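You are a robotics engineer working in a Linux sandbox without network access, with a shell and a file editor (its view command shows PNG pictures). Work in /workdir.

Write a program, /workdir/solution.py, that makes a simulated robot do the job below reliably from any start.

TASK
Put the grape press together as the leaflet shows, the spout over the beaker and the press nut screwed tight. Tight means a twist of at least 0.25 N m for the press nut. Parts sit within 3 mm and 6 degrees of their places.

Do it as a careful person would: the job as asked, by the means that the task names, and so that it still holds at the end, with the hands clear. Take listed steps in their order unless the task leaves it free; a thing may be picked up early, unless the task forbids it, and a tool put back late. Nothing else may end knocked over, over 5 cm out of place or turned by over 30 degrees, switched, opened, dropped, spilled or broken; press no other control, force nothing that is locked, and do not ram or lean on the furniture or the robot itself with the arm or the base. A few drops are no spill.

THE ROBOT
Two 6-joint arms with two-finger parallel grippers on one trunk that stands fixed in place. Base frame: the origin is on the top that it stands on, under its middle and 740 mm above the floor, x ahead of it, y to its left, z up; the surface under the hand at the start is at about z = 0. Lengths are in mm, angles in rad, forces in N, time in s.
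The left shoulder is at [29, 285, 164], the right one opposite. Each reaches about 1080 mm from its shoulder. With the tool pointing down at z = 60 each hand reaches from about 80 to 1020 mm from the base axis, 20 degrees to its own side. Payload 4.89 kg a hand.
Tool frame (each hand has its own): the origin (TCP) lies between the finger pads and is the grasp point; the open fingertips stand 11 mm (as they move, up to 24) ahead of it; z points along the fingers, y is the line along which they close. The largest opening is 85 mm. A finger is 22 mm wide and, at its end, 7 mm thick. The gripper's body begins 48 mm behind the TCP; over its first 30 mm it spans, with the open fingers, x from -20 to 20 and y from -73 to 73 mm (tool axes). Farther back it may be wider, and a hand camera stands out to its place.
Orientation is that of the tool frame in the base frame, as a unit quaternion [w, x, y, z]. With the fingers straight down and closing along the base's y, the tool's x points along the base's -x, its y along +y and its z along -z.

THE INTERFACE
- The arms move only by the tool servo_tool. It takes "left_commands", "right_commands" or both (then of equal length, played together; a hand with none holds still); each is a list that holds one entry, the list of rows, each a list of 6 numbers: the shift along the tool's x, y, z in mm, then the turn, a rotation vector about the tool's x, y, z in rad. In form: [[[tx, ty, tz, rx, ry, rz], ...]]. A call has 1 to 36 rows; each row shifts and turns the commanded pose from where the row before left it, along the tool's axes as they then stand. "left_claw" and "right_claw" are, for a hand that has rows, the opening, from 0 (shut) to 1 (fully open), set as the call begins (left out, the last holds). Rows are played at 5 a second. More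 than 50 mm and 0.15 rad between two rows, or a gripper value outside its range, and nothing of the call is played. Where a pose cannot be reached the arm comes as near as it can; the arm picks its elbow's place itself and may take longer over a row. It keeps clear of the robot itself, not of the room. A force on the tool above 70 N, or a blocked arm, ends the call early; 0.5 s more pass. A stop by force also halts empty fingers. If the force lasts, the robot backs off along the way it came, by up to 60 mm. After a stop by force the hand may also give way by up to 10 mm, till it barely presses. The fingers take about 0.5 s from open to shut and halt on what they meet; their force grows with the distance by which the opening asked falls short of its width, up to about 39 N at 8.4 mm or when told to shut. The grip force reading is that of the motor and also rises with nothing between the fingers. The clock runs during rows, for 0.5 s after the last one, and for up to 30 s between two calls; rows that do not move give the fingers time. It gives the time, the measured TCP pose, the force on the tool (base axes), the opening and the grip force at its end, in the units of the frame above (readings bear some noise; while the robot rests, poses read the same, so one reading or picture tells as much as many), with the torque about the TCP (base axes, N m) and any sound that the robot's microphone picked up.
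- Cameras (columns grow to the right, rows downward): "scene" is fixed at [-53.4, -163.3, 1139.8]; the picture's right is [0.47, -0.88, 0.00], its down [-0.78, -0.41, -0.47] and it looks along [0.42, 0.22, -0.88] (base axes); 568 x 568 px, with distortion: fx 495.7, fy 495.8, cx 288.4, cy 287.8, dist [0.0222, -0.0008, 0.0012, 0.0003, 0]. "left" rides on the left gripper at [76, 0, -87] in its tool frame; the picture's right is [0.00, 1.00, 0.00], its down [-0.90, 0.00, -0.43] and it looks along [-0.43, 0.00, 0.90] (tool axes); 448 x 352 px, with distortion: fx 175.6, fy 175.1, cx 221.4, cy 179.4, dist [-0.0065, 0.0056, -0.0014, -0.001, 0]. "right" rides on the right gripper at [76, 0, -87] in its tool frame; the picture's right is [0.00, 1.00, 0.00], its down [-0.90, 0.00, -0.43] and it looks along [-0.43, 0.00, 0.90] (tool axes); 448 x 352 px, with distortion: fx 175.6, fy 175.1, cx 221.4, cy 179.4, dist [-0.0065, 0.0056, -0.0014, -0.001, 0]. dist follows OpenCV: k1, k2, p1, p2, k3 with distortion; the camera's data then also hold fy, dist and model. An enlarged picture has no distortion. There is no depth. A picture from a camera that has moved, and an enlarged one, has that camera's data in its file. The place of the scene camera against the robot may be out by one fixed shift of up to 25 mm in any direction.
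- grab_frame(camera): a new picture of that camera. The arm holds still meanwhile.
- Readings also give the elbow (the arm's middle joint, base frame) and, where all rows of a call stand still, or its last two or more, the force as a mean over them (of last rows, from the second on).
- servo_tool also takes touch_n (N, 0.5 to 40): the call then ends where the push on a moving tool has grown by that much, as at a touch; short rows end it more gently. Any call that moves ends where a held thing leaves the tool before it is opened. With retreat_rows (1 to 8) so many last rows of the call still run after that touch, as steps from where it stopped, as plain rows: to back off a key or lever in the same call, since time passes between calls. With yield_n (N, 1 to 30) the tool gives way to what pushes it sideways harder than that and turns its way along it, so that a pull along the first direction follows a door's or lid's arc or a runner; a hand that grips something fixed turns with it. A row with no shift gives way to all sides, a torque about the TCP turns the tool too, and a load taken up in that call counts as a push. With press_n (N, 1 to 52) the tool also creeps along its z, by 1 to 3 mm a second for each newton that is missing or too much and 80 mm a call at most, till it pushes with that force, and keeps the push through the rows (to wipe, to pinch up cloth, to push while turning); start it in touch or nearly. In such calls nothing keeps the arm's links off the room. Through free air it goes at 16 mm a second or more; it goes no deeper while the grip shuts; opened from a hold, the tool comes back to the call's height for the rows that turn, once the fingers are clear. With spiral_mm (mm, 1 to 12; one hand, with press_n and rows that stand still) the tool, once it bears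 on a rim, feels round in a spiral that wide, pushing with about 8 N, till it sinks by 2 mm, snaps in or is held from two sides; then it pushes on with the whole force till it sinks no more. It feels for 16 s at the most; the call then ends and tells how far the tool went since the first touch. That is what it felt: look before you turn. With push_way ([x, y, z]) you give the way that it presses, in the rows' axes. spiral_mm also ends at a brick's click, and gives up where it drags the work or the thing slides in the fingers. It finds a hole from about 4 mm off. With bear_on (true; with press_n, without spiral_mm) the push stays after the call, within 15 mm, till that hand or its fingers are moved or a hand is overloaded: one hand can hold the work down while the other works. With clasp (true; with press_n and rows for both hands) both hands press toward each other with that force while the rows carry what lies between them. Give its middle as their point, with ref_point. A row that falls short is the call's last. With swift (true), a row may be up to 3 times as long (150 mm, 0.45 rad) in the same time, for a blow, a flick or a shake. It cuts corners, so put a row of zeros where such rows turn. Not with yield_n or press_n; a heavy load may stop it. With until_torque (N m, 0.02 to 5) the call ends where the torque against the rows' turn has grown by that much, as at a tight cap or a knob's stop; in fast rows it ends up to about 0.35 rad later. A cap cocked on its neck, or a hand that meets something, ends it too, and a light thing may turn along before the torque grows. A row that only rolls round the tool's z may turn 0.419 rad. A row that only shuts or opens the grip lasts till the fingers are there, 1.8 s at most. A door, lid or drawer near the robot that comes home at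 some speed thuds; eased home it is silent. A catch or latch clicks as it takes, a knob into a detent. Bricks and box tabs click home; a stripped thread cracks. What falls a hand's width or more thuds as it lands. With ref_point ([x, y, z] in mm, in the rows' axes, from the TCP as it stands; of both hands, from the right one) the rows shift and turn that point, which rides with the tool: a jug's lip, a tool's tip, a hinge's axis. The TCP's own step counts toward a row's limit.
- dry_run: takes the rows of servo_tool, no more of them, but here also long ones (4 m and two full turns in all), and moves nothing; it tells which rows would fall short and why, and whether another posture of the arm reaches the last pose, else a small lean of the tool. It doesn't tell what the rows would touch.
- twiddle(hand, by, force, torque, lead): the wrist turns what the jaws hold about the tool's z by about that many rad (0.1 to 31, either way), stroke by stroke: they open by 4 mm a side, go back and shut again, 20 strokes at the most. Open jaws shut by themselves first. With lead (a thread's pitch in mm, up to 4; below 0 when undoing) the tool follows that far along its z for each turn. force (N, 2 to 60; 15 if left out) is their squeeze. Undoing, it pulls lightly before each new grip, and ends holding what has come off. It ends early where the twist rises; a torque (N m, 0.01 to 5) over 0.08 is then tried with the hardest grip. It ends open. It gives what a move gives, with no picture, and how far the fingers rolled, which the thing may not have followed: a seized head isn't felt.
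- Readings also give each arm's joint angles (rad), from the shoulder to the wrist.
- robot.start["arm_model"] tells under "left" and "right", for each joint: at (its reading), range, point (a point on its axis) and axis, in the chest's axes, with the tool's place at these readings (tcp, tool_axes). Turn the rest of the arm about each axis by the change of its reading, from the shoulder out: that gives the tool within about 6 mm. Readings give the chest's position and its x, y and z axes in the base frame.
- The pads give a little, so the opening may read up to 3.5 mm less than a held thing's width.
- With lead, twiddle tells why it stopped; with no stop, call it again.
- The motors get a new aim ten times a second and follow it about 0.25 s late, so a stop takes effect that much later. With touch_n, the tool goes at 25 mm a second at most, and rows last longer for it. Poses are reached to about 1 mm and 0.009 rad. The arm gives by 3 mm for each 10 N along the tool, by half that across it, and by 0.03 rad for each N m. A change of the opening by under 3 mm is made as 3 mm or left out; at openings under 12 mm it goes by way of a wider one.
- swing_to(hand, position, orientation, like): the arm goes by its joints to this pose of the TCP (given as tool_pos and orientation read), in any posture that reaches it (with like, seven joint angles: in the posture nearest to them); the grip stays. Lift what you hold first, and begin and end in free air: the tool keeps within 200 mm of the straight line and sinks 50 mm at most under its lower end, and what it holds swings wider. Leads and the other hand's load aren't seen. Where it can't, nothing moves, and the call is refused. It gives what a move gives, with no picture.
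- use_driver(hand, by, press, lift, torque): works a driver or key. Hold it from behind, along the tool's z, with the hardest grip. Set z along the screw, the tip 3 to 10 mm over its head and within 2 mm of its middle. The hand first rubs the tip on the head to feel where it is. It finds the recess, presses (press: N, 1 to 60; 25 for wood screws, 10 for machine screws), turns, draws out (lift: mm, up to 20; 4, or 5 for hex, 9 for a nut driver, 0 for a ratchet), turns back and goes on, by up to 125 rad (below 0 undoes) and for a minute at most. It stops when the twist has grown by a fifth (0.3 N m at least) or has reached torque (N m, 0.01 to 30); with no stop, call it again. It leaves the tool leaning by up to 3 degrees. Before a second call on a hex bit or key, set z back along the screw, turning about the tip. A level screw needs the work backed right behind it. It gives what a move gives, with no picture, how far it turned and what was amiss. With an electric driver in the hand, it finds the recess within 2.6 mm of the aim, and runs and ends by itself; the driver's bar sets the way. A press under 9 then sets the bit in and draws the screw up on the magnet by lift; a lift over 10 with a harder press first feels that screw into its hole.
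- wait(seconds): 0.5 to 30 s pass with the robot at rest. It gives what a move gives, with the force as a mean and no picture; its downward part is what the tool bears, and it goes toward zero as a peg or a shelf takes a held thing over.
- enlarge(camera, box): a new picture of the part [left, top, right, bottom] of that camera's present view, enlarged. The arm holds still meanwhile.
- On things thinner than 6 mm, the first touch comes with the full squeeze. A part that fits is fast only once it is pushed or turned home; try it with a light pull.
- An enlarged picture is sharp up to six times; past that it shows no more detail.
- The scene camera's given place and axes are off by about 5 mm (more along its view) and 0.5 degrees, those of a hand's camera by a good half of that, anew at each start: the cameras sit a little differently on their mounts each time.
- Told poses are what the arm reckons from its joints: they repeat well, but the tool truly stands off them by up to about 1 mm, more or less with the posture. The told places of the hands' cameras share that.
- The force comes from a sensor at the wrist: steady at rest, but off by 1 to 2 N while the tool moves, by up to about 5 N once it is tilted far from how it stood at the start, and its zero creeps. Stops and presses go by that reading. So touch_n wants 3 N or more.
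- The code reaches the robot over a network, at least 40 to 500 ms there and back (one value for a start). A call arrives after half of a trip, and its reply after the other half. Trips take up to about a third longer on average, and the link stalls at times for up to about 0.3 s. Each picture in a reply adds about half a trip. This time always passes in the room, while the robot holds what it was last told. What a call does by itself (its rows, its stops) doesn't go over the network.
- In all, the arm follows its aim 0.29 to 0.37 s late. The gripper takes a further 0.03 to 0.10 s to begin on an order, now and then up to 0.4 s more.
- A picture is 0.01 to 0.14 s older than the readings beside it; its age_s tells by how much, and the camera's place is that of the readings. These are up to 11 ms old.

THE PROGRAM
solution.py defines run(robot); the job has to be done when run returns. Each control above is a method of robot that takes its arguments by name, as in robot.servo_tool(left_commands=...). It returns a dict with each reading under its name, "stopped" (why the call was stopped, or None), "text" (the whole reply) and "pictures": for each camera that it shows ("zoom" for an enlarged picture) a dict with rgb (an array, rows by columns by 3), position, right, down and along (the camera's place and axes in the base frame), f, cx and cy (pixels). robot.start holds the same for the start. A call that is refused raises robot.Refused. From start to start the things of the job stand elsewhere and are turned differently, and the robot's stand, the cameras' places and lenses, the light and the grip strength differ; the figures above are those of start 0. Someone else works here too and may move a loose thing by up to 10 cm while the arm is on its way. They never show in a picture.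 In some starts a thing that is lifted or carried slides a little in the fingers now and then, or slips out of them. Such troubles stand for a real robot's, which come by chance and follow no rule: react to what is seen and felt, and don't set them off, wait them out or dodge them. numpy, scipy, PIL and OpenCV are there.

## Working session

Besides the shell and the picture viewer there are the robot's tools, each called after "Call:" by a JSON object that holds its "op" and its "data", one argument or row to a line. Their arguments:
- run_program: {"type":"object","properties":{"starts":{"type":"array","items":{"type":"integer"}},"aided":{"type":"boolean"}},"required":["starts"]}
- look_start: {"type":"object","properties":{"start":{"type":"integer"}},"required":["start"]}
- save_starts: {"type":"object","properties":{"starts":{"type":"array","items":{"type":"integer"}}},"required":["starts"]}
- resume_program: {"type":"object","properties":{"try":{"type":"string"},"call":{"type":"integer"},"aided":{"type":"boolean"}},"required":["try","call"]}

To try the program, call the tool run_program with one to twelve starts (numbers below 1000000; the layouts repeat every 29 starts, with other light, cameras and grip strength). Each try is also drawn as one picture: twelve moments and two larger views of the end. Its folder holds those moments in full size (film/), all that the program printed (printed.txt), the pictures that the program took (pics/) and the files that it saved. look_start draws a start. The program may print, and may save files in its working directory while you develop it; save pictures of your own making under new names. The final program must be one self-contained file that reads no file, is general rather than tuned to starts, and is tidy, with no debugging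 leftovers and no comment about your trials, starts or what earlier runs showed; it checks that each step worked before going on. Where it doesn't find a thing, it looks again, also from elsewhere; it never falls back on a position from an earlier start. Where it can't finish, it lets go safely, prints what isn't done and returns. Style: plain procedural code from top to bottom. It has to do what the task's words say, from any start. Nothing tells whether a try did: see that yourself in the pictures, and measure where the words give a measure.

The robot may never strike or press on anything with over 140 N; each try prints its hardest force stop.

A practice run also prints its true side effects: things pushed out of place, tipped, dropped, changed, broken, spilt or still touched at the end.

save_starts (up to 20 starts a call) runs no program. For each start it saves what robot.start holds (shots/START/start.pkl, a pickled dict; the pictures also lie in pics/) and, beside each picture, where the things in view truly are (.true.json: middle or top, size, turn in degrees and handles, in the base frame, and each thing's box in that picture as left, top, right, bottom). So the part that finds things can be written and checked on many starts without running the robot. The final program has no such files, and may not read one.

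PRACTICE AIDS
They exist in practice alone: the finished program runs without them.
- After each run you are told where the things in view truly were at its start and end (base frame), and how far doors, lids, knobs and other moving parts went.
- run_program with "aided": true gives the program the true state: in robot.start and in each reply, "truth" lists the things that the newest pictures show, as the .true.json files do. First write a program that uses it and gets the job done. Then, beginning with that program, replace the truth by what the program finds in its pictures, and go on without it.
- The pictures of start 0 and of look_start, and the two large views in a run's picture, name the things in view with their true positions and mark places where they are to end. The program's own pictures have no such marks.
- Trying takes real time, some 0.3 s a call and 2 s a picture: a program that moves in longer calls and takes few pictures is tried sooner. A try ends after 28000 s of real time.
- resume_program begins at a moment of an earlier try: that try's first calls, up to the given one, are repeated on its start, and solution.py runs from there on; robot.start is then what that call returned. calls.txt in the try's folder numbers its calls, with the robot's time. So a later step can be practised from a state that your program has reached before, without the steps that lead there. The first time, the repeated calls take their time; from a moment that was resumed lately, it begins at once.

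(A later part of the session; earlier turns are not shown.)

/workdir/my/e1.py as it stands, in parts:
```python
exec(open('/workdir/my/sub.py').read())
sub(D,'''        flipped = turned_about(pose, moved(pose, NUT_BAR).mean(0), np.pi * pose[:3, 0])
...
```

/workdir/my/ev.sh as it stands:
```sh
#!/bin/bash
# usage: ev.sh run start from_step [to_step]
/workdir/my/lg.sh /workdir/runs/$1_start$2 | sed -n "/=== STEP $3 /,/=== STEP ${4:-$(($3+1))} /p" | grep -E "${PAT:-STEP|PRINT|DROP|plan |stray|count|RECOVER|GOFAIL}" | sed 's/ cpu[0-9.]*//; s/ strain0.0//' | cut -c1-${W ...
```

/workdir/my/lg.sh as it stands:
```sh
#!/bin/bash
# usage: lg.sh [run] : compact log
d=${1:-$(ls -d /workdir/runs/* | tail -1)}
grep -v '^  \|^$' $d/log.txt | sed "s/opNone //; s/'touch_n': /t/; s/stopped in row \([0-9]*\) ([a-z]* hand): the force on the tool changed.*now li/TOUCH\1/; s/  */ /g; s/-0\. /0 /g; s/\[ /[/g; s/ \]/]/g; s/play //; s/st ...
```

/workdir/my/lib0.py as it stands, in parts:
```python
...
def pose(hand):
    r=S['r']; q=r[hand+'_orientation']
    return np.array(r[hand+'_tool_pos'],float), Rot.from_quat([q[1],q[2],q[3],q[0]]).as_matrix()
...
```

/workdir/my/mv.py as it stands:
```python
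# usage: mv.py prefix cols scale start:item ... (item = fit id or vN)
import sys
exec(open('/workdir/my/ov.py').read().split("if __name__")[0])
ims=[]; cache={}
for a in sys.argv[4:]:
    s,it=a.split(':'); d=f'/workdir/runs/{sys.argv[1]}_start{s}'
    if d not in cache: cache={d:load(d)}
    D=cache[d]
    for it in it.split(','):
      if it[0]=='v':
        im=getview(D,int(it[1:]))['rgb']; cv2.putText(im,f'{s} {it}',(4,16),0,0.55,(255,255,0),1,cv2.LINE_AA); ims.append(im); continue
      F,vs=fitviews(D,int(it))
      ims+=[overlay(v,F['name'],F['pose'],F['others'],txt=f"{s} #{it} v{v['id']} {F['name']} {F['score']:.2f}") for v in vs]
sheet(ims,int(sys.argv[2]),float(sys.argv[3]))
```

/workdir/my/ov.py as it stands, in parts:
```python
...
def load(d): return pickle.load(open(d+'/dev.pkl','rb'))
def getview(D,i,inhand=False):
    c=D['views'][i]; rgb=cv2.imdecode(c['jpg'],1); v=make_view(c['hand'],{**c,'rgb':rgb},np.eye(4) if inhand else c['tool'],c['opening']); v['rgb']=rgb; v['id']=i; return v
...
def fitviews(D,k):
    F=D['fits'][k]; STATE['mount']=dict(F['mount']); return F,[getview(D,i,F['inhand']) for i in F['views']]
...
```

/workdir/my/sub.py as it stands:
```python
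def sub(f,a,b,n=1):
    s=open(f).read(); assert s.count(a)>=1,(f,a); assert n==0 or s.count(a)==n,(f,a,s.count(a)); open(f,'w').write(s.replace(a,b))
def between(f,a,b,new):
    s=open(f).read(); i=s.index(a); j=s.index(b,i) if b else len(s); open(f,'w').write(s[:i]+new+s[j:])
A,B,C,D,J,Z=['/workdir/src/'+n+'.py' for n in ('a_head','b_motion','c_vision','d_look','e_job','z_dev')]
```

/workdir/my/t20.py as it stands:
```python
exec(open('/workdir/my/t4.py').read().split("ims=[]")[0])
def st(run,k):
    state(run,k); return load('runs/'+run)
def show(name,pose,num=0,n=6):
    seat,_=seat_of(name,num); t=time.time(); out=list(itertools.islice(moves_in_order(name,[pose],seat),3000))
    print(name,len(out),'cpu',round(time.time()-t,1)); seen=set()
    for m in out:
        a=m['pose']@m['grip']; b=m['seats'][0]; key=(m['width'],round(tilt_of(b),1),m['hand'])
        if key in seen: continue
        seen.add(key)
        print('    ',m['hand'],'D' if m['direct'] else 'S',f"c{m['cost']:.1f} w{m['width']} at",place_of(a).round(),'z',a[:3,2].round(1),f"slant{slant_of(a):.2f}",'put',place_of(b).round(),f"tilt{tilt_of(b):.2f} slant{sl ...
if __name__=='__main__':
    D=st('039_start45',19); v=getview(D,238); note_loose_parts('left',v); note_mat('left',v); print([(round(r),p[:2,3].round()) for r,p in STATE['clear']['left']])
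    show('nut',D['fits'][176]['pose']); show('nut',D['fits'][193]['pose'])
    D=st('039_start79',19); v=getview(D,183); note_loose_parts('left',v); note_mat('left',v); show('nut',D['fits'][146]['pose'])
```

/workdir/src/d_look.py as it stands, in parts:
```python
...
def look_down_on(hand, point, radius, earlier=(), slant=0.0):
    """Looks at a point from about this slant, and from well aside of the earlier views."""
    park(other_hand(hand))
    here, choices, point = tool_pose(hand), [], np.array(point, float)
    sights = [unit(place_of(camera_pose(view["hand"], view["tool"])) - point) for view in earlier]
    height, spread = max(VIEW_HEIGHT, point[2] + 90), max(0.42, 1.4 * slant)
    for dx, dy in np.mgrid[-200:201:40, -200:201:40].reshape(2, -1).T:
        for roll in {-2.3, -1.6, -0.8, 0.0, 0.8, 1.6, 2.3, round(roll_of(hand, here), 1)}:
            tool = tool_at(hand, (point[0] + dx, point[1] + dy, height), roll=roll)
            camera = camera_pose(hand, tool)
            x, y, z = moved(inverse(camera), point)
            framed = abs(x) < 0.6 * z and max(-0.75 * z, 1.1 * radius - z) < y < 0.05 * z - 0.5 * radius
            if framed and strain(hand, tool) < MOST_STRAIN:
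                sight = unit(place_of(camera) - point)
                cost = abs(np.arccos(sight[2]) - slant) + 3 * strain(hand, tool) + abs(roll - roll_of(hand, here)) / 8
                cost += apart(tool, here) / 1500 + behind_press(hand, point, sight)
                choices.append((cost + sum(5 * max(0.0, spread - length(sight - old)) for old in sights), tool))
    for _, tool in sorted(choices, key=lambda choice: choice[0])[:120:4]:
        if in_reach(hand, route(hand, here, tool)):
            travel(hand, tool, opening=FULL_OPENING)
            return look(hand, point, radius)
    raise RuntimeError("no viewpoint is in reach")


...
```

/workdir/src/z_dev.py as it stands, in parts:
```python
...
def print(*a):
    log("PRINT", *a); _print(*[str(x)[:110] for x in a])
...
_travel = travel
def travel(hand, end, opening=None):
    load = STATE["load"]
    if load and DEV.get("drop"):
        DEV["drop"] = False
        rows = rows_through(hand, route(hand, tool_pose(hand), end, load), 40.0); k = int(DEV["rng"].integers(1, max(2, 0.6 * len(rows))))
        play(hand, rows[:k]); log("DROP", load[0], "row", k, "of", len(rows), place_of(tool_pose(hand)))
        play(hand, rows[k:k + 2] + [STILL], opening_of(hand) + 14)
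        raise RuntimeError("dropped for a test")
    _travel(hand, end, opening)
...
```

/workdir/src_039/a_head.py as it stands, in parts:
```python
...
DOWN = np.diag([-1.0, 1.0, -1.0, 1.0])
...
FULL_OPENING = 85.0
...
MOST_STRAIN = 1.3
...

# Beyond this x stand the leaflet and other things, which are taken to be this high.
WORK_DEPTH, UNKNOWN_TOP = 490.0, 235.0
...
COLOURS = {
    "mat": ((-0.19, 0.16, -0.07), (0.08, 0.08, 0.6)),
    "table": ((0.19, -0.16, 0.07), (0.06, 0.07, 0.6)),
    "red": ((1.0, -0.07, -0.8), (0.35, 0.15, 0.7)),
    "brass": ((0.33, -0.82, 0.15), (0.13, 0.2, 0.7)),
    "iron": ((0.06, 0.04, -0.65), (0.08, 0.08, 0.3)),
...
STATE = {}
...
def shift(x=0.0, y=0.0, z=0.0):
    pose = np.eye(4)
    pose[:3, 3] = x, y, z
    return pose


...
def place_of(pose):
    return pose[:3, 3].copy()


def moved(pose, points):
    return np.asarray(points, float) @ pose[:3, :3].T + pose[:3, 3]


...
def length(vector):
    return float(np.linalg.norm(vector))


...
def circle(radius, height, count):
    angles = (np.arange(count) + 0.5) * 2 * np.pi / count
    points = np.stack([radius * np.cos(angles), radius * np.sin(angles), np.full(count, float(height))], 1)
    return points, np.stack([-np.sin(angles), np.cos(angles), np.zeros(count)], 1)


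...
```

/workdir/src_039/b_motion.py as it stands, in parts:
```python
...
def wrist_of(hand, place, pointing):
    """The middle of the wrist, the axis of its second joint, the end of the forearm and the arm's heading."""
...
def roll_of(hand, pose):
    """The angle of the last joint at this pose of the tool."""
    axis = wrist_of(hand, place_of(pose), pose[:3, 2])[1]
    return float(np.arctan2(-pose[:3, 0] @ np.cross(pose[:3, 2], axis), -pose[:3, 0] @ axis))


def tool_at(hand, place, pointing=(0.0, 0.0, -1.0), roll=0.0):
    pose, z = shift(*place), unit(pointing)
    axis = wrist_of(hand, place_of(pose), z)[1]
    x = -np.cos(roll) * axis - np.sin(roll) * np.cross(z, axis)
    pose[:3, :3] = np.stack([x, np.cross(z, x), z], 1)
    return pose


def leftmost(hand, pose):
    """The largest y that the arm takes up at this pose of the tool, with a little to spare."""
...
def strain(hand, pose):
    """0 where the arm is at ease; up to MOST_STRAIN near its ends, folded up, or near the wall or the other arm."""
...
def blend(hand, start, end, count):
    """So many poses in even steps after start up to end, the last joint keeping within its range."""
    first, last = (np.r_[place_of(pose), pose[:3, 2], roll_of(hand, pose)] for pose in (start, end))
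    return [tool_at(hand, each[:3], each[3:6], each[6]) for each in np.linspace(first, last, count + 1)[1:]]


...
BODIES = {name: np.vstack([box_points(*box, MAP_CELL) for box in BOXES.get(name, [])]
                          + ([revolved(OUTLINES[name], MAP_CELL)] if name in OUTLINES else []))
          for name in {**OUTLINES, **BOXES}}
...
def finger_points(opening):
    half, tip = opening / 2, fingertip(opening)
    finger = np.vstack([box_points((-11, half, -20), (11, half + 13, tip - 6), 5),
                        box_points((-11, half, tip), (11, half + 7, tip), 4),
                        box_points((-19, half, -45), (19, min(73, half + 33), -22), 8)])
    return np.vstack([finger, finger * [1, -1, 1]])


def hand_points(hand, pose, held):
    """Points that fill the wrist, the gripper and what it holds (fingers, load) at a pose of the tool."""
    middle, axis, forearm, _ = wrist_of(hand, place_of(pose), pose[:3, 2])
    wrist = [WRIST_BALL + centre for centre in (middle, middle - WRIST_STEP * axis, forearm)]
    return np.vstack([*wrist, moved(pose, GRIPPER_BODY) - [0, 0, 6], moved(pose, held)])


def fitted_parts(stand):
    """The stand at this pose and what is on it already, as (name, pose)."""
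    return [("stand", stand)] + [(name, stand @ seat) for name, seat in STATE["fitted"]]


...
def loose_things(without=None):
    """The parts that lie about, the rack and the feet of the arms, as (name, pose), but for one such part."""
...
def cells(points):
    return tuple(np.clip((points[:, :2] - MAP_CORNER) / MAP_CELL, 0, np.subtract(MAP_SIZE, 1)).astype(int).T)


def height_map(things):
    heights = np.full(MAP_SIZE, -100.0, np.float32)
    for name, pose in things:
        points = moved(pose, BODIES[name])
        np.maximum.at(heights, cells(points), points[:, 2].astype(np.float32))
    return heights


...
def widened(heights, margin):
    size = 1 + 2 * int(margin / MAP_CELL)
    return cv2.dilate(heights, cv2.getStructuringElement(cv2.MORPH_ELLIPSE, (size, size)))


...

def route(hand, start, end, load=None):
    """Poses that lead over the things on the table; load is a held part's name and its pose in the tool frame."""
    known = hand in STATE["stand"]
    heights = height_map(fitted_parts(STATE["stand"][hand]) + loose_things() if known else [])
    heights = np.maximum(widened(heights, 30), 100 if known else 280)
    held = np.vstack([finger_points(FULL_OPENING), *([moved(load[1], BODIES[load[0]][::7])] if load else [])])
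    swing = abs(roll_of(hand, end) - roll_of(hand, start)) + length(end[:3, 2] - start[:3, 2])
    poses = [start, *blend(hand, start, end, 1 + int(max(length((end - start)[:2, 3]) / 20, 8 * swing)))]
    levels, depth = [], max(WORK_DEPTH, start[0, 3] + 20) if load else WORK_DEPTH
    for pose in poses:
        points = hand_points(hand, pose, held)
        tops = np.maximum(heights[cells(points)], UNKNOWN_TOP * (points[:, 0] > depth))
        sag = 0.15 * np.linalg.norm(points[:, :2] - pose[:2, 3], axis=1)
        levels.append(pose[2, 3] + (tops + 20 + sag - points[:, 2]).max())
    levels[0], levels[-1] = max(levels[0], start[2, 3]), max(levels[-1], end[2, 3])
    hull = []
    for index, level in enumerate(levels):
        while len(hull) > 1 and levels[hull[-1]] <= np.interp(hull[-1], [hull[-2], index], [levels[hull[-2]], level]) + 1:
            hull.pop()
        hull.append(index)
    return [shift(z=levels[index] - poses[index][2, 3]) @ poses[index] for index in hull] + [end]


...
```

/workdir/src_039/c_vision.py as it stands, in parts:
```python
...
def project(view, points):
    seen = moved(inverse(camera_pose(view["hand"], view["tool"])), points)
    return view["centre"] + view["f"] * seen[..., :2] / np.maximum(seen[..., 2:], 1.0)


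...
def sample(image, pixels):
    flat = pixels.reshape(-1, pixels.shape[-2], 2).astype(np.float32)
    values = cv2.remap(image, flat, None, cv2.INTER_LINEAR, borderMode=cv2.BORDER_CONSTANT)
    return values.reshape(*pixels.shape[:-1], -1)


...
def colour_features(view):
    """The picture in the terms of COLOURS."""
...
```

```bash
cd /workdir && PAT='.' W=170 my/ev.sh 039 70 1 | grep -v "stand v\|settle" | tail -n +71 | grep -v "s0.[0-3]. \|loose\|sight" | head -40; python3 my/mv.py 039 4 0.8 70:v30,v31,v32,35 63:v34,v36 63:10
```

```text
[208 t368] left n5 {t5.0} -> [444. 208.3 47.5] F[-2.1 1.9 2.3] w70.3 g0.4 TOUCH3 
[208 t368] PRINT beaker: the fingers met something beside the beaker
[208 t368] RECOVER left beaker 70.3 [444. 208.3 47.5] from None
[231 t400] fit#41 beaker v[77] s0.44 [325.3 -111.7 34.5] tilt83.9 d[-0.8 12. 20.5] rv[3.5 -120.2 -133.8]
[245 t422] fit#45 beaker v[82] s0.46 [363. -155.1 49.7] tilt85.7 d[0.9 -23.5 35.7] rv[66. 67.3 74.5]
[251 t430] fit#47 beaker v[84] s0.44 [327.7 -114.9 52.9] tilt84.2 d[5.6 12.7 38.9] rv[0.3 -119.1 -131.8]
[260 t446] fit#49 beaker v[87] s0.57 [494.9 181. 23.2] tilt84.6 d[19.5 2.3 9.2] rv[3.3 -119.7 -131.5]
[269 t460] fit#51 beaker v[90] s0.53 [368.6 -163.5 20.6] tilt78.5 d[17.3 -11.9 6.6] rv[60.2 61.7 75.9]
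[281 t478] fit#55 beaker v[94] s0.42 [352.9 -109.8 49.5] tilt89.3 d[23.5 -10.4 35.5] rv[-0.1 126.5 128.]
[288 t490] fit#57 beaker v[96] s0.46 [305.1 469.5 29.9] tilt85.7 d[37.1 -7.2 15.9] rv[5.5 -120.8 -130.4]
[294 t499] fit#59 beaker v[98] s0.46 [228.4 458.3 31.9] tilt92.4 d[-29.5 21.5 17.9] rv[87.9 33.5 32.5]
[300 t508] fit#61 beaker v[100] s0.42 [285.9 468.9 27.3] tilt84.8 d[20.1 1.6 13.3] rv[-0.5 -119. -130.3]
[306 t519] fit#63 beaker v[102] s0.43 [223.1 454.3 16.6] tilt91.4 d[-24.7 29. 2.6] rv[89. 23.9 21.2]
[312 t528] fit#65 beaker v[104] s0.61 [443.4 177.2 40.1] tilt87.1 d[-31.9 -18.7 26.1] rv[5.8 -123.7 -130.3]
[319 t539] fit#67 beaker v[106] s0.44 [333. -116. 53.5] tilt83.8 d[9.7 20.1 39.5] rv[2. -119.3 -133.1]
[326 t551] fit#69 beaker v[108] s0.61 [493.6 178.6 46.3] tilt85.5 d[6.9 -7.2 32.3] rv[-8.9 120.8 131.]
[329 t556] PRINT beaker: the beaker was not found
[329 t556] RECOVER left beaker 85.1 [412.5 162.4 294.8] from None
[352 t586] fit#73 beaker v[118] s0.45 [325.6 -112.2 35.5] tilt84.1 d[-1.7 10.2 21.5] rv[-4.5 120.4 133.5]
[358 t596] fit#75 beaker v[120] s0.42 [365. -175.4 48.2] tilt82.9 d[19.7 -17. 34.2] rv[65.2 64.1 75.9]
[366 t607] fit#77 beaker v[123] s0.42 [357.7 -109.9 39.9] tilt86.7 d[20.5 8. 25.9] rv[-0.8 -120.2 -127.]
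[372 t616] fit#79 beaker v[125] s0.46 [364.9 -179.8 49.9] tilt85.8 d[-0.3 -31.9 35.9] rv[66.3 66.8 73.4]
[381 t632] fit#81 beaker v[128] s0.53 [493.4 180.2 23.] tilt84.4 d[20.7 3.4 9.] rv[3.6 -119.6 -131.8]
[402 t664] fit#87 beaker v[135] s0.45 [325.6 -109.8 40.6] tilt89.9 d[-3.1 -12.5 26.6] rv[2.8 -127. -127.3]
[409 t677] fit#89 beaker v[137] s0.48 [302.9 468. 38.] tilt85.9 d[35.5 -10.1 24.] rv[1.4 -120.6 -129.6]
[415 t685] fit#91 beaker v[139] s0.50 [232.5 472.3 25.8] tilt90.3 d[-26.9 34.2 11.8] rv[68.2 71.4 71.2]
[421 t694] fit#93 beaker v[141] s0.45 [320.8 485.8 48.] tilt91.3 d[54. 19.5 34.] rv[72.3 -67.9 -68.2]
[427 t704] fit#95 beaker v[143] s0.66 [494. 207.1 49.8] tilt89.3 d[18.7 26.5 35.8] rv[89.7 3.7 -18.6]
[430 t709] fit#96 beaker v[143, 144] s0.60 [495.5 204.4 26.7] tilt89.3 d[7.6 -22. 2.1] rv[-0.1 0.5 3.2]
[433 t714] plan right beaker STOPGAP w52 tilt0.4 c11.9 dry3 at[492.3 171.7 36.9] z[-0.1 0.6 -0.8] roll-0.7 put[336. -235.4 54.5] z[0.3 -0.5 -0.9] roll-1.5
[436 t727] fit#97 beaker v[145] s0.66 [495.3 205.9 25.] tilt89.8 d[-1.7 0.1 -1.5] rv[-0.1 -0.6 0]
[438 t731] right n5 {t5.0} -> [491.7 173.4 34.1] F[-0.2 -1.5 -0.6] w68.0 g0.0 
[439 t733] right n1 op0.0 {} -> [491.7 173.4 34.4] F[-0.4 -1.6 -0.3] w52.1 g43.9 
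[445 t749] right n12 {t4.0} -> [336.9 -235.7 55.2] F[1.7 -0.5 1.5] w52.1 g43.8 TOUCH12
[446 t750] right n1 op62.1 {} -> [336.9 -235.7 55.1] F[1.6 -0.8 1.3] w62.7 g0.0 
[460 t768] fit#100 beaker v[150] s0.97 [332.8 -229.8 16.3] tilt0.5 d[-0.7 -0.8 2.3] rv[0.4 -0.2 0.1]
[463 t774] fit#101 beaker v[150, 151] s0.84 [332.6 -229.5 16.9] tilt0.7 d[-0.2 0.3 0.6] rv[0.2 0.1 6.2]
[465 t774] plan right beaker c1.9 dry2 at[332.6 -230. 57.6] z[0. 0. -1.] roll0.1 put[252.3 75.5 57.1] z[0 0 -1.] roll-2.1
[468 t786] fit#102 beaker v[152] s0.75 [333.1 -230.4 13.9] tilt0.4 d[0.4 -1. -3.] rv[-0.7 0.6 0.]
[470 t791] right n9 {t5.0} -> [333.6 -230.8 54.6] F[0.6 -0.2 0.4] w68.4 g0.0 
```

View /workdir/my/v.png

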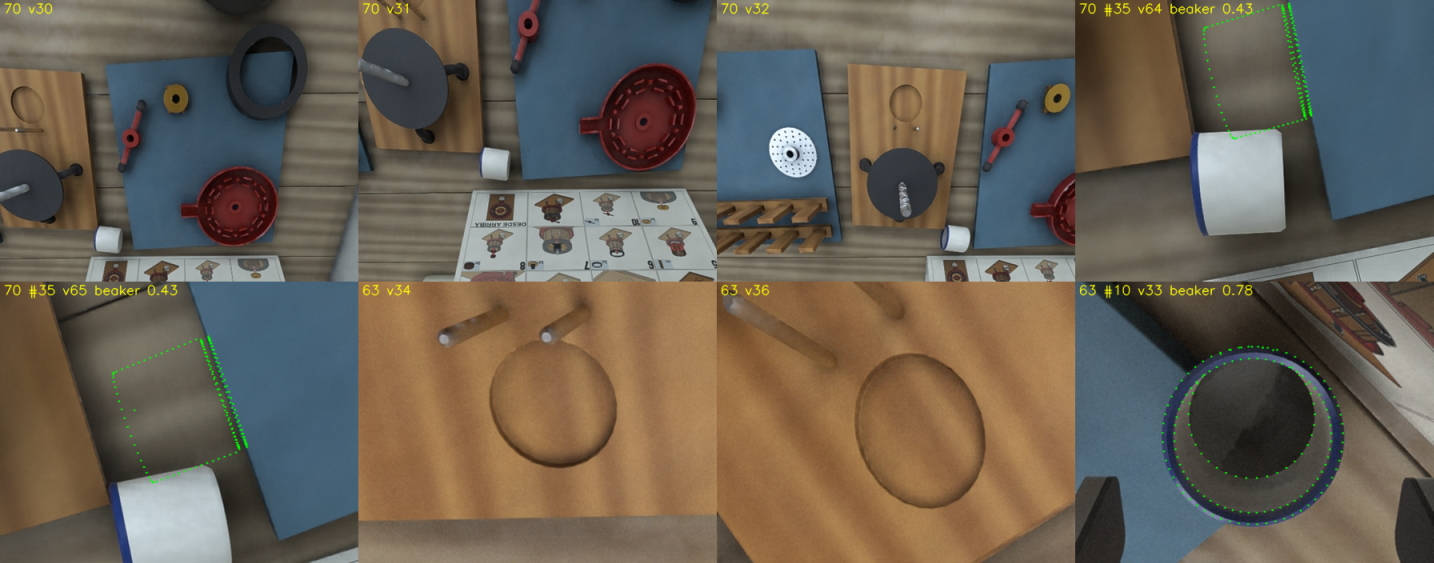

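```bash
cd /workdir && ls shots/5 shots/5/pics runs/039_start63 runs/039_start63/film; cat shots/5/pics/*scene.json; python3 - <<'E'
import pickle,numpy as np
for s in range(0,29,2):
    d=pickle.load(open(f'/workdir/shots/{s}/start.pkl','rb'))
    print(s,np.round(d['pictures']['scene']['position']),d['chest position'],np.round(d['arm_model']['left']['point'][0]),np.round(d['arm_model']['right']['point'][0]))
E
```

```text
runs/039_start63:
calls.txt
dev.pkl
film
film.png
log.txt
pics
printed.txt
solution.py
state_0.pkl
state_1.pkl
state_10.pkl
state_11.pkl
state_12.pkl
state_13.pkl
state_14.pkl
state_15.pkl
state_16.pkl
state_17.pkl
state_18.pkl
state_19.pkl
state_2.pkl
state_3.pkl
state_4.pkl
state_5.pkl
state_6.pkl
state_7.pkl
state_8.pkl
state_9.pkl

runs/039_start63/film:
00_0s.png
01_64s.png
02_113s.png
03_245s.png
04_382s.png
05_606s.png
06_838s.png
07_1031s.png
08_1271s.png
09_1749s.png
10_2151s.png
11_2607s.png

shots/5:
pics
start.pkl

shots/5/pics:
000_left.json
000_left.png
000_left.true.json
000_right.json
000_right.png
000_right.true.json
000_scene.json
000_scene.png
000_scene.true.json
{"position": [60.2, 212.9, 1125.4], "right": [-0.5119, -0.859, 0.0], "down": [-0.8068, 0.4808, -0.3434], "along": [0.295, -0.1758, -0.9392], "f": 502.6, "cx": 288.4, "cy": 287.8, "fy": 502.6, "dist": [0.0222, -0.0008, 0.0012, 0.0003, 0], "model": "radial", "age_s": 0.05}0 [ -53. -163. 1140.] [-0.3, -0.2, 164.1] [ 60. 420.   0.] [  60. -420.    0.]
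2 [ -24. -893.  542.] [0.2, -0.1, 163.9] [ 60. 420.   0.] [  60. -420.    0.]
4 [  43.  271. 1086.] [0.1, -0.0, 164.0] [ 60. 420.   0.] [  60. -420.    0.]
6 [-76.  26. 830.] [-0.2, -0.0, 164.1] [ 60. 420.   0.] [  60. -420.    0.]
8 [   8.  -14. 1107.] [-0.1, -0.1, 164.1] [ 60. 420.   0.] [  60. -420.    0.]
10 [ -48.   12. 1072.] [-0.1, -0.0, 163.8] [ 60. 420.   0.] [  60. -420.    0.]
12 [   6. -214. 1071.] [0.1, -0.0, 164.0] [ 60. 420.   0.] [  60. -420.    0.]
14 [ -916. -1252.  1404.] [-0.1, -0.2, 164.1] [ 60. 420.   0.] [  60. -420.    0.]
16 [  18.  -34. 1177.] [0.0, -0.0, 163.9] [ 60. 420.   0.] [  60. -420.    0.]
18 [  17.  -96. 1105.] [0.0, -0.1, 163.9] [ 60. 420.   0.] [  60. -420.    0.]
20 [ -309. -1491.   672.] [0.1, 0.1, 164.1] [ 60. 420.   0.] [  60. -420.    0.]
22 [ -60.  -54. 1089.] [-0.2, -0.1, 164.0] [ 60. 420.   0.] [  60. -420.    0.]
24 [  53. -225. 1087.] [0.2, -0.2, 164.2] [ 60. 420.   0.] [  60. -420.    0.]
26 [  44.  -33. 1084.] [0.1, 0.0, 163.9] [ 60. 420.   0.] [  60. -420.    0.]
28 [  55.  -34. 1124.] [0.1, -0.1, 163.9] [ 60. 420.   0.] [  60. -420.    0.]
```

```bash
cd /workdir && python3 - <<'E'
import pickle,numpy as np,cv2
ims=[]
for s in (5,0,2,14,20,24):
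    d=pickle.load(open(f'/workdir/shots/{s}/start.pkl','rb'))['pictures']['scene']
    im=np.ascontiguousarray(d['rgb']).copy()
    R=np.array([d['right'],d['down'],d['along']]); 
    for p,c in [((0,0,0),(255,0,0)),((100,0,0),(0,255,0)),((0,0,300),(255,255,0)),((0,0,600),(255,255,0)),((125,34,316),(255,0,255))]:
        q=R@(np.array(p)-d['position']); u=(int(d['cx']+d['f']*q[0]/q[2]),int(d['cy']+d['f']*q[1]/q[2])); cv2.circle(im,u,4,c,-1)
    ims.append(cv2.resize(im,(480,480)))
cv2.imwrite('my/v.png',np.vstack([np.hstack(ims[:3]),np.hstack(ims[3:])])[...,::-1])
E
```

```text
(no output)
```

View /workdir/my/v.png

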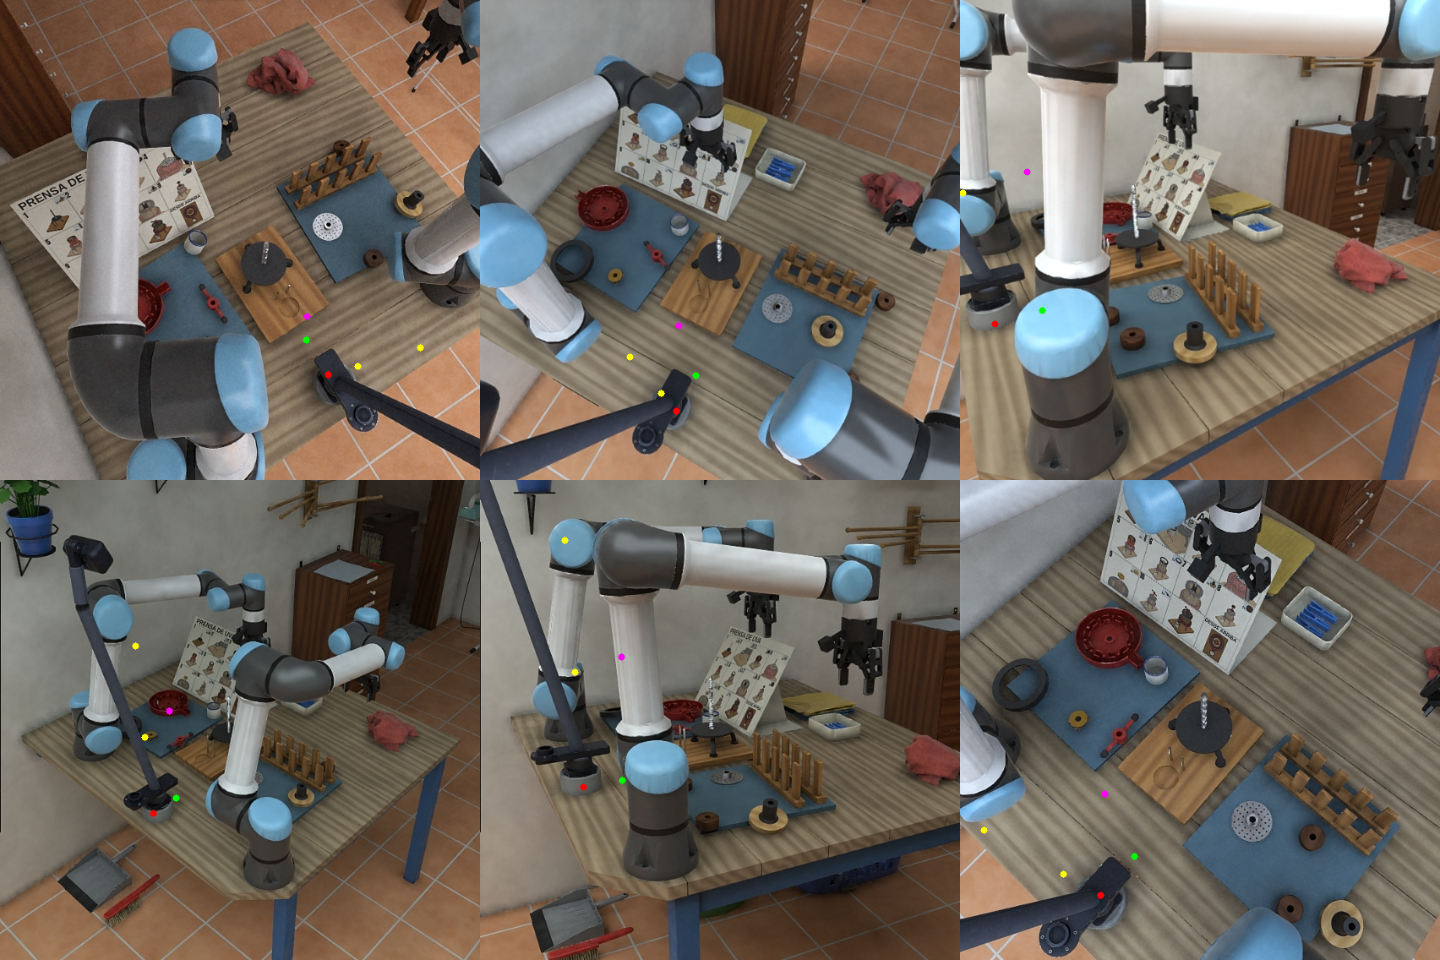

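```bash
cd /workdir && grep -h "GOFAIL" runs/039_start63/log.txt | sed -n 2p | cut -c300-1200; grep -h "wall" runs/039_start*/log.txt | cut -c1-60; grep -c "blocked" runs/03*/log.txt | grep -v ":0"; cat > my/t22.py <<'E'
exec(open('/workdir/my/t20.py').read().rsplit("if __name__",1)[0])
D=st('039_start63',2)
a=D['views'][39]['tool']; print(place_of(a),place_of(D['views'][36]['tool']),STATE['wall'])
a=D['views'][36]['tool']; b=shift(370,330,400)@DOWN
for p in [a]+blend('left',a,b,12):
    m,ax,f,h=wrist_of('left',place_of(p),p[:3,2]); print(place_of(p).round(),round(leftmost('left',p)),round(strain('left',p),2),'wrist',m.round(),(m-100*ax).round(),f.round(),round(h,2),round(roll_of('left',p),2))
E
python3 my/t22.py
```

```text
] | left_wrist_force: [0.1, 0.1, 0.4] | left_moment: [0.0, 0.01, 0.0] | left_gripper_width: 84.7 | left_gripper_force: 0.1 | left_joint angles: [1.047, -0.295, 0.0, 1.897, 1.595, 1.562, -1.847] | left_elbow: [-8.1, 524.0, 570.9] | right_tool_pos: [601.1, -340.5, 438.7] | right_orientation: [-0.005, 0.044, 0.999, -0.002] | right_wrist_force: [-0.3, 0.8, -0.7] | right_moment: [-0.13, -0.03, 0.02] | right_gripper_width: 85.2
[90 t159] wall 679.0 rack [ 464.2 -210.8   13.3] rv[ 0.1  0.
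[55 t120] wall 731.0 rack [ 466.4 -160.8   13.8] rv[ 0.1  0.
[54 t94] wall 675.0 rack [ 493.4 -204.3   13.2] rv[ 0.2  0.2
[60 t119] wall 679.0 rack [ 448.  -235.5   13.4] rv[ 0.1  0.
[54 t103] wall 583.0 rack [ 469.2 -318.2   13.4] rv[ 0.3  0.
[54 t95] wall 679.0 rack [ 472.8 -200.5   13.4] rv[ 0.1  0.2
[54 t94] wall 679.0 rack [ 453.2 -208.7   13.7] rv[ 0.2  0.2
[54 t89] wall 679.0 rack [ 467.4 -210.8   13.4] rv[ 0.1  0.1
[54 t96] wall 675.0 rack [ 467.  -210.6   13.5] rv[ 0.1  0.1
[54 t103] wall 691.0 rack [ 446.8 -212.7   13.3] rv[ 0.1  0.
[54 t103] wall 679.0 rack [ 467.6 -207.9   13.5] rv[ 0.1  0.
[54 t94] wall 679.0 rack [ 466.3 -210.9   13.1] rv[ 0.1  0.2
runs/033_start34/log.txt:4
runs/033_start67/log.txt:2
runs/035_start30/log.txt:3
runs/039_start63/log.txt:2
[174.6 -88.3 294.9] [ 55.5 -48.4 295.4] 583.0
[ 56. -48. 295.] 513 0.0 wrist [ 56. -50. 537.] [ 30.  46. 538.] [152.  80. 538.] -1.31 2.3
[ 82. -17. 304.] 544 0.52 wrist [ 82. -18. 546.] [ 48.  76. 547.] [168. 119. 547.] -1.23 2.12
[108.  15. 313.] 571 1.05 wrist [108.  13. 555.] [ 66. 104. 555.] [182. 157. 555.] -1.14 1.94
[134.  46. 322.] 591 1.46 wrist [135.  45. 564.] [ 84. 131. 564.] [193. 196. 564.] -1.04 1.76
[160.  78. 330.] 603 1.7 wrist [161.  77. 572.] [100. 156. 573.] [202. 233. 573.] -0.92 1.58
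[187. 109. 339.] 606 1.76 wrist [187. 108. 581.] [117. 180. 581.] [208. 269. 581.] -0.8 1.39
[213. 141. 348.] 598 1.61 wrist [213. 140. 590.] [134. 201. 590.] [212. 302. 590.] -0.66 1.21
[239. 172. 356.] 581 1.26 wrist [239. 172. 598.] [152. 221. 599.] [215. 331. 599.] -0.52 1.03
[265. 204. 365.] 556 0.76 wrist [265. 203. 607.] [172. 240. 607.] [218. 358. 607.] -0.37 0.85
[291. 235. 374.] 527 0.18 wrist [292. 235. 616.] [194. 258. 616.] [223. 382. 616.] -0.23 0.67
[318. 267. 383.] 499 0.0 wrist [318. 267. 625.] [218. 277. 625.] [231. 403. 625.] -0.1 0.49
[344. 298. 391.] 498 0.0 wrist [344. 298. 633.] [244. 296. 633.] [241. 423. 633.] 0.02 0.3
[370. 330. 400.] 519 0.02 wrist [370. 330. 642.] [271. 318. 642.] [255. 444. 642.] 0.12 0.12
```

```bash
cd /workdir && cat > my/e2.py <<'E'
exec(open('/workdir/my/sub.py').read())
between(B,'''def route(hand, start, end, load=None):''','''def travel(''','''def arch_over(levels):
    """The indices of the corners of the lowest arch over these levels."""
    corners = []
    for index, level in enumerate(levels):
        while len(corners) > 1:
            if levels[corners[-1]] > np.interp(corners[-1], [corners[-2], index], [levels[corners[-2]], level]) + 1:
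                break
            corners.pop()
        corners.append(index)
    return corners


def route(hand, start, end, load=None):
    """Poses that lead over the things on the table; load is a held part's name and its pose in the tool frame.

    Where the elbow would swing into the wall, the way bows out ahead.
    """
    def level_for(pose):
        points = hand_points(hand, pose, held)
        tops = np.maximum(heights[cells(points)], UNKNOWN_TOP * (points[:, 0] > depth))
        sag = 0.15 * np.linalg.norm(points[:, :2] - pose[:2, 3], axis=1)
        return pose[2, 3] + (tops + 20 + sag - points[:, 2]).max()

    known = hand in STATE["stand"]
    heights = height_map(fitted_parts(STATE["stand"][hand]) + loose_things() if known else [])
    heights = np.maximum(widened(heights, 30), 100 if known else 280)
    held = np.vstack([finger_points(FULL_OPENING), *([moved(load[1], BODIES[load[0]][::7])] if load else [])])
    depth = max(WORK_DEPTH, start[0, 3] + 20) if load else WORK_DEPTH
    swing = abs(roll_of(hand, end) - roll_of(hand, start)) + length(end[:3, 2] - start[:3, 2])
    line = [start, *blend(hand, start, end, 1 + int(max(length((end - start)[:2, 3]) / 20, 8 * swing)))]
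    for bow in (0, 40, 80, 120):
        poses = [shift(bow * np.sin(angle)) @ pose for angle, pose in zip(np.linspace(0, np.pi, len(line)), line)]
        levels = [level_for(pose) for pose in poses]
        levels[0], levels[-1] = max(levels[0], start[2, 3]), max(levels[-1], end[2, 3])
        corners = arch_over(levels)
        arch = np.interp(range(len(poses)), corners, np.take(levels, corners))
        poses = [shift(z=level - pose[2, 3]) @ pose for level, pose in zip(arch, poses)]
        reaches = [leftmost(hand, pose) for pose in poses]
        if max(reaches) <= max(STATE["wall"] - 15, reaches[0] + 3, reaches[-1] + 3):
            break
    return [pose for index, pose in enumerate(poses) if index in corners or (bow and index % 3 == 0)] + [end]


''')
sub(D,"if framed and strain(hand, tool) < MOST_STRAIN:","if framed and tool[0, 3] > MAST_REACH and strain(hand, tool) < MOST_STRAIN:")
sub(A,'''# Beyond this x stand''','''# Up to this x the hands would be close to the robot's mast.
MAST_REACH = 110.0
# Beyond this x stand''')
E
cp -r src src_040; python3 my/e2.py; cat >> my/t22.py <<'E'
for a,b in ((a,b),(b,a),(a,tool_at('left',(600,340,440))),(tool_at('left',(130,-40,295)),tool_at('left',(330,330,295)))):
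    R=route('left',a,b); print([place_of(p).round().tolist() for p in R], max(leftmost('left',p) for s,e in zip([a]+R,R) for p in blend('left',s,e,6)))
E
python3 my/t22.py | tail -4; cat > my/t23.py <<'E'
exec(open('/workdir/my/t20.py').read().rsplit("if __name__",1)[0])
D=st('039_start70',2)
for i,(u,v) in ((30,(136,300)),(31,(172,205)),(32,(298,298)),(64,(210,230))):
    V=getview(D,i); f=colour_features(V); print(i,np.median(f[v-6:v+6,u-6:u+6].reshape(-1,3),0),np.median(f[20:60,100:200].reshape(-1,3),0))
E
python3 my/t23.py
```

```text
[[56.0, -48.0, 295.0], [137.0, -3.0, 308.0], [213.0, 42.0, 321.0], [277.0, 88.0, 333.0], [326.0, 133.0, 346.0], [358.0, 179.0, 358.0], [374.0, 224.0, 371.0], [377.0, 269.0, 383.0], [372.0, 315.0, 396.0], [370.0, 330.0, 400.0], [370.0, 330.0, 400.0]] 557.0346885768764
[[370.0, 330.0, 400.0], [376.0, 285.0, 387.0], [377.0, 239.0, 375.0], [365.0, 194.0, 362.0], [339.0, 148.0, 350.0], [295.0, 103.0, 337.0], [236.0, 58.0, 325.0], [164.0, 12.0, 312.0], [83.0, -33.0, 300.0], [56.0, -48.0, 295.0], [56.0, -48.0, 295.0]] 557.3371275123393
[[56.0, -48.0, 295.0], [114.0, -14.0, 308.0], [173.0, 20.0, 321.0], [229.0, 54.0, 334.0], [283.0, 89.0, 346.0], [335.0, 123.0, 359.0], [384.0, 157.0, 372.0], [429.0, 191.0, 385.0], [472.0, 226.0, 397.0], [512.0, 260.0, 410.0], [550.0, 294.0, 423.0], [588.0, 329.0, 436.0], [600.0, 340.0, 440.0], [600.0, 340.0, 440.0]] 558.723228625837
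[[130.0, -40.0, 295.0], [191.0, 10.0, 295.0], [245.0, 61.0, 295.0], [289.0, 111.0, 295.0], [318.0, 162.0, 295.0], [334.0, 212.0, 295.0], [337.0, 263.0, 295.0], [332.0, 313.0, 295.0], [330.0, 330.0, 295.0], [330.0, 330.0, 295.0]] 553.4703870955635
30 [ 0.06 -0.    0.73] [ 0.18 -0.16  0.16]
31 [ 0.06 -0.01  0.78] [ 0.32 -0.31  0.04]
32 [ 0.06 -0.01  0.71] [ 0.18 -0.16  0.16]
64 [ 0.06 -0.01  0.73] [ 0.18 -0.16 -0.06]
```

```bash
cd /workdir && cat > my/e3.py <<'E'
exec(open('/workdir/my/sub.py').read())
between(B,'''    for bow in (0, 40, 80, 120):''','''def travel(''','''    ways = []
    for bow in (0, 40, 80, 120):
        poses = [shift(bow * np.sin(angle)) @ pose for angle, pose in zip(np.linspace(0, np.pi, len(line)), line)]
        levels = [level_for(pose) for pose in poses]
        levels[0], levels[-1] = max(levels[0], start[2, 3]), max(levels[-1], end[2, 3])
        corners = arch_over(levels)
        arch = np.interp(range(len(poses)), corners, np.take(levels, corners))
        poses = [shift(z=level - pose[2, 3]) @ pose for level, pose in zip(arch, poses)]
        reaches = [leftmost(hand, pose) for pose in poses]
        excess = max(0.0, max(reaches) - max(STATE["wall"] - 15, reaches[0], reaches[-1]))
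        ways.append((excess + bow / 20, [pose for at, pose in enumerate(poses) if at in corners or (bow and at % 3 == 0)]))
        if excess < 2:
            break
    return min(ways, key=lambda way: way[0])[1] + [end]


''')
E
python3 my/e3.py; python3 my/t22.py | tail -4 | cut -c1-60,200-400; cat > my/t24.py <<'E'
exec(open('/workdir/my/t20.py').read().rsplit("if __name__",1)[0])
import os,collections
PAINT={"beaker": ("enamel","blue"), "pan": ("red",), "strainer": ("steel",), "hoop": ("iron",), "plate": ("birch","iron"), "block": ("walnut",), "washer": ("brass",), "nut": ("red","iron")}
def share(name,pose,view):
    f=sample(colour_features(view),project(view,moved(pose,BODIES[name][::5]))[None])[0]
    ok=(f!=0).any(1); f=f[ok]
    if len(f)<5: return 0,0
    ch=np.max([np.exp(-0.5*(((f[:,:2]-COLOURS[c][0][:2])/COLOURS[c][1][:2])**2).sum(1)) for c in PAINT[name]],0)
    gr=np.max([np.exp(-0.5*(((f[:,:2]-COLOURS[c][0][:2])/COLOURS[c][1][:2])**2).sum(1)) for c in ('mat','table')],0)
    return (ch>0.15).mean(),(ch>gr).mean()
R=collections.defaultdict(list)
for d in sorted(glob.glob('runs/03[569]_*')):
    if not os.path.exists(d+'/state_1.pkl'): continue
    D=st(d[5:],1)
    for k,F in enumerate(D['fits']):
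        if F['name'] in PAINT and not F['inhand'] and len(F['views'])==2 and any(o[0]=='bars' for o in F['others']):
            F,vs=fitviews(D,k); s=np.array([share(F['name'],F['pose'],v) for v in vs]).mean(0)
            R[F['name']].append((F['score'],*s,d[5:],k))
pickle.dump(R,open('my/share.pkl','wb'))
for n,r in R.items():
    a=np.array([x[:3] for x in r]); hi=a[a[:,0]>0.55]; lo=a[a[:,0]<0.5]
    print(n,len(hi),'own',np.percentile(hi[:,1],[0,5,50]),'vs ground',np.percentile(hi[:,2],[0,5,50]),len(lo),np.percentile(lo[:,1],[50,90,100]) if len(lo) else '',np.percentile(lo[:,2],[50,90,100]) if len(lo) else '')
E
time python3 my/t24.py
```

```text
[[56.0, -48.0, 295.0], [123.0, -3.0, 308.0], [186.0, 42.0, 3.0], [370.0, 330.0, 400.0], [370.0, 330.0, 400.0]] 570.4851611097977
[[370.0, 330.0, 400.0], [362.0, 285.0, 387.0], [349.0, 239.00.0], [56.0, -48.0, 295.0], [56.0, -48.0, 295.0]] 570.2576005472076
[[56.0, -48.0, 295.0], [114.0, -14.0, 308.0], [173.0, 20.0, .0], [512.0, 260.0, 410.0], [550.0, 294.0, 423.0], [588.0, 329.0, 436.0], [600.0, 340.0, 440.0], [600.0, 340.0, 440.0]] 558.723228625837
[[130.0, -40.0, 295.0], [191.0, 10.0, 295.0], [245.0, 61.0, 95.0], [330.0, 330.0, 295.0]] 553.4703870955635
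nut 71 own [0.59 0.64 0.69] vs ground [0.67 0.68 0.72] 50 [0.63 0.67 0.72] [0.66 0.69 0.74]
beaker 40 own [0.98 0.99 1.  ] vs ground [0.94 0.94 0.98] 41 [0.99 1.   1.  ] [0.39 0.82 0.94]
pan 76 own [0.88 0.9  0.93] vs ground [0.98 0.99 1.  ] 0  
strainer 36 own [0.85 0.85 0.89] vs ground [0.86 0.87 0.91] 3 [0.91 0.92 0.92] [0.92 0.93 0.93]
hoop 22 own [0.89 0.89 0.92] vs ground [0.86 0.86 0.89] 3 [0.15 0.16 0.16] [0.3  0.3  0.31]
plate 27 own [0.81 0.82 0.87] vs ground [0.73 0.76 0.81] 0  
block 39 own [0.78 0.81 0.85] vs ground [0.8  0.81 0.85] 0  
washer 21 own [0.52 0.67 0.79] vs ground [0.76 0.84 0.87] 3 [0.81 0.83 0.83] [0.9  0.91 0.91]
real	0m32.516s
user	0m30.013s
sys	0m0.980s
```

```bash
cd /workdir && python3 - <<'E'
import pickle
R=pickle.load(open('my/share.pkl','rb'))
for n,r in R.items():
    if n=='nut': continue
    print(n,[(round(x[0],2),round(x[2],2),x[3][:3]+x[3][9:],x[4]) for x in sorted(r) if 0.33<x[0]<0.66])
E
```

```text
beaker [(0.33, np.float64(0.36), '03970', 92), (0.36, np.float64(0.57), '03970', 70), (0.38, np.float64(0.01), '03970', 17), (0.39, np.float64(0.08), '03970', 27), (0.43, np.float64(0.03), '03970', 35), (0.6, np.float64(0.99), '03970', 96), (0.65, np.float64(0.99), '03963', 9)]
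pan [(0.66, np.float64(0.99), '03656', 11), (0.66, np.float64(0.99), '03963', 30)]
strainer [(0.35, np.float64(0.92), '03960', 32), (0.38, np.float64(0.91), '03630', 41), (0.4, np.float64(0.93), '03650', 21)]
hoop []
plate []
block [(0.53, np.float64(0.8), '03535', 156), (0.56, np.float64(0.81), '03970', 250), (0.6, np.float64(0.83), '03960', 151), (0.64, np.float64(0.83), '03531', 119)]
washer [(0.39, np.float64(0.87), '03959', 145), (0.41, np.float64(0.91), '03959', 147), (0.5, np.float64(0.9), '03984', 123), (0.57, np.float64(0.85), '03532', 116)]
```

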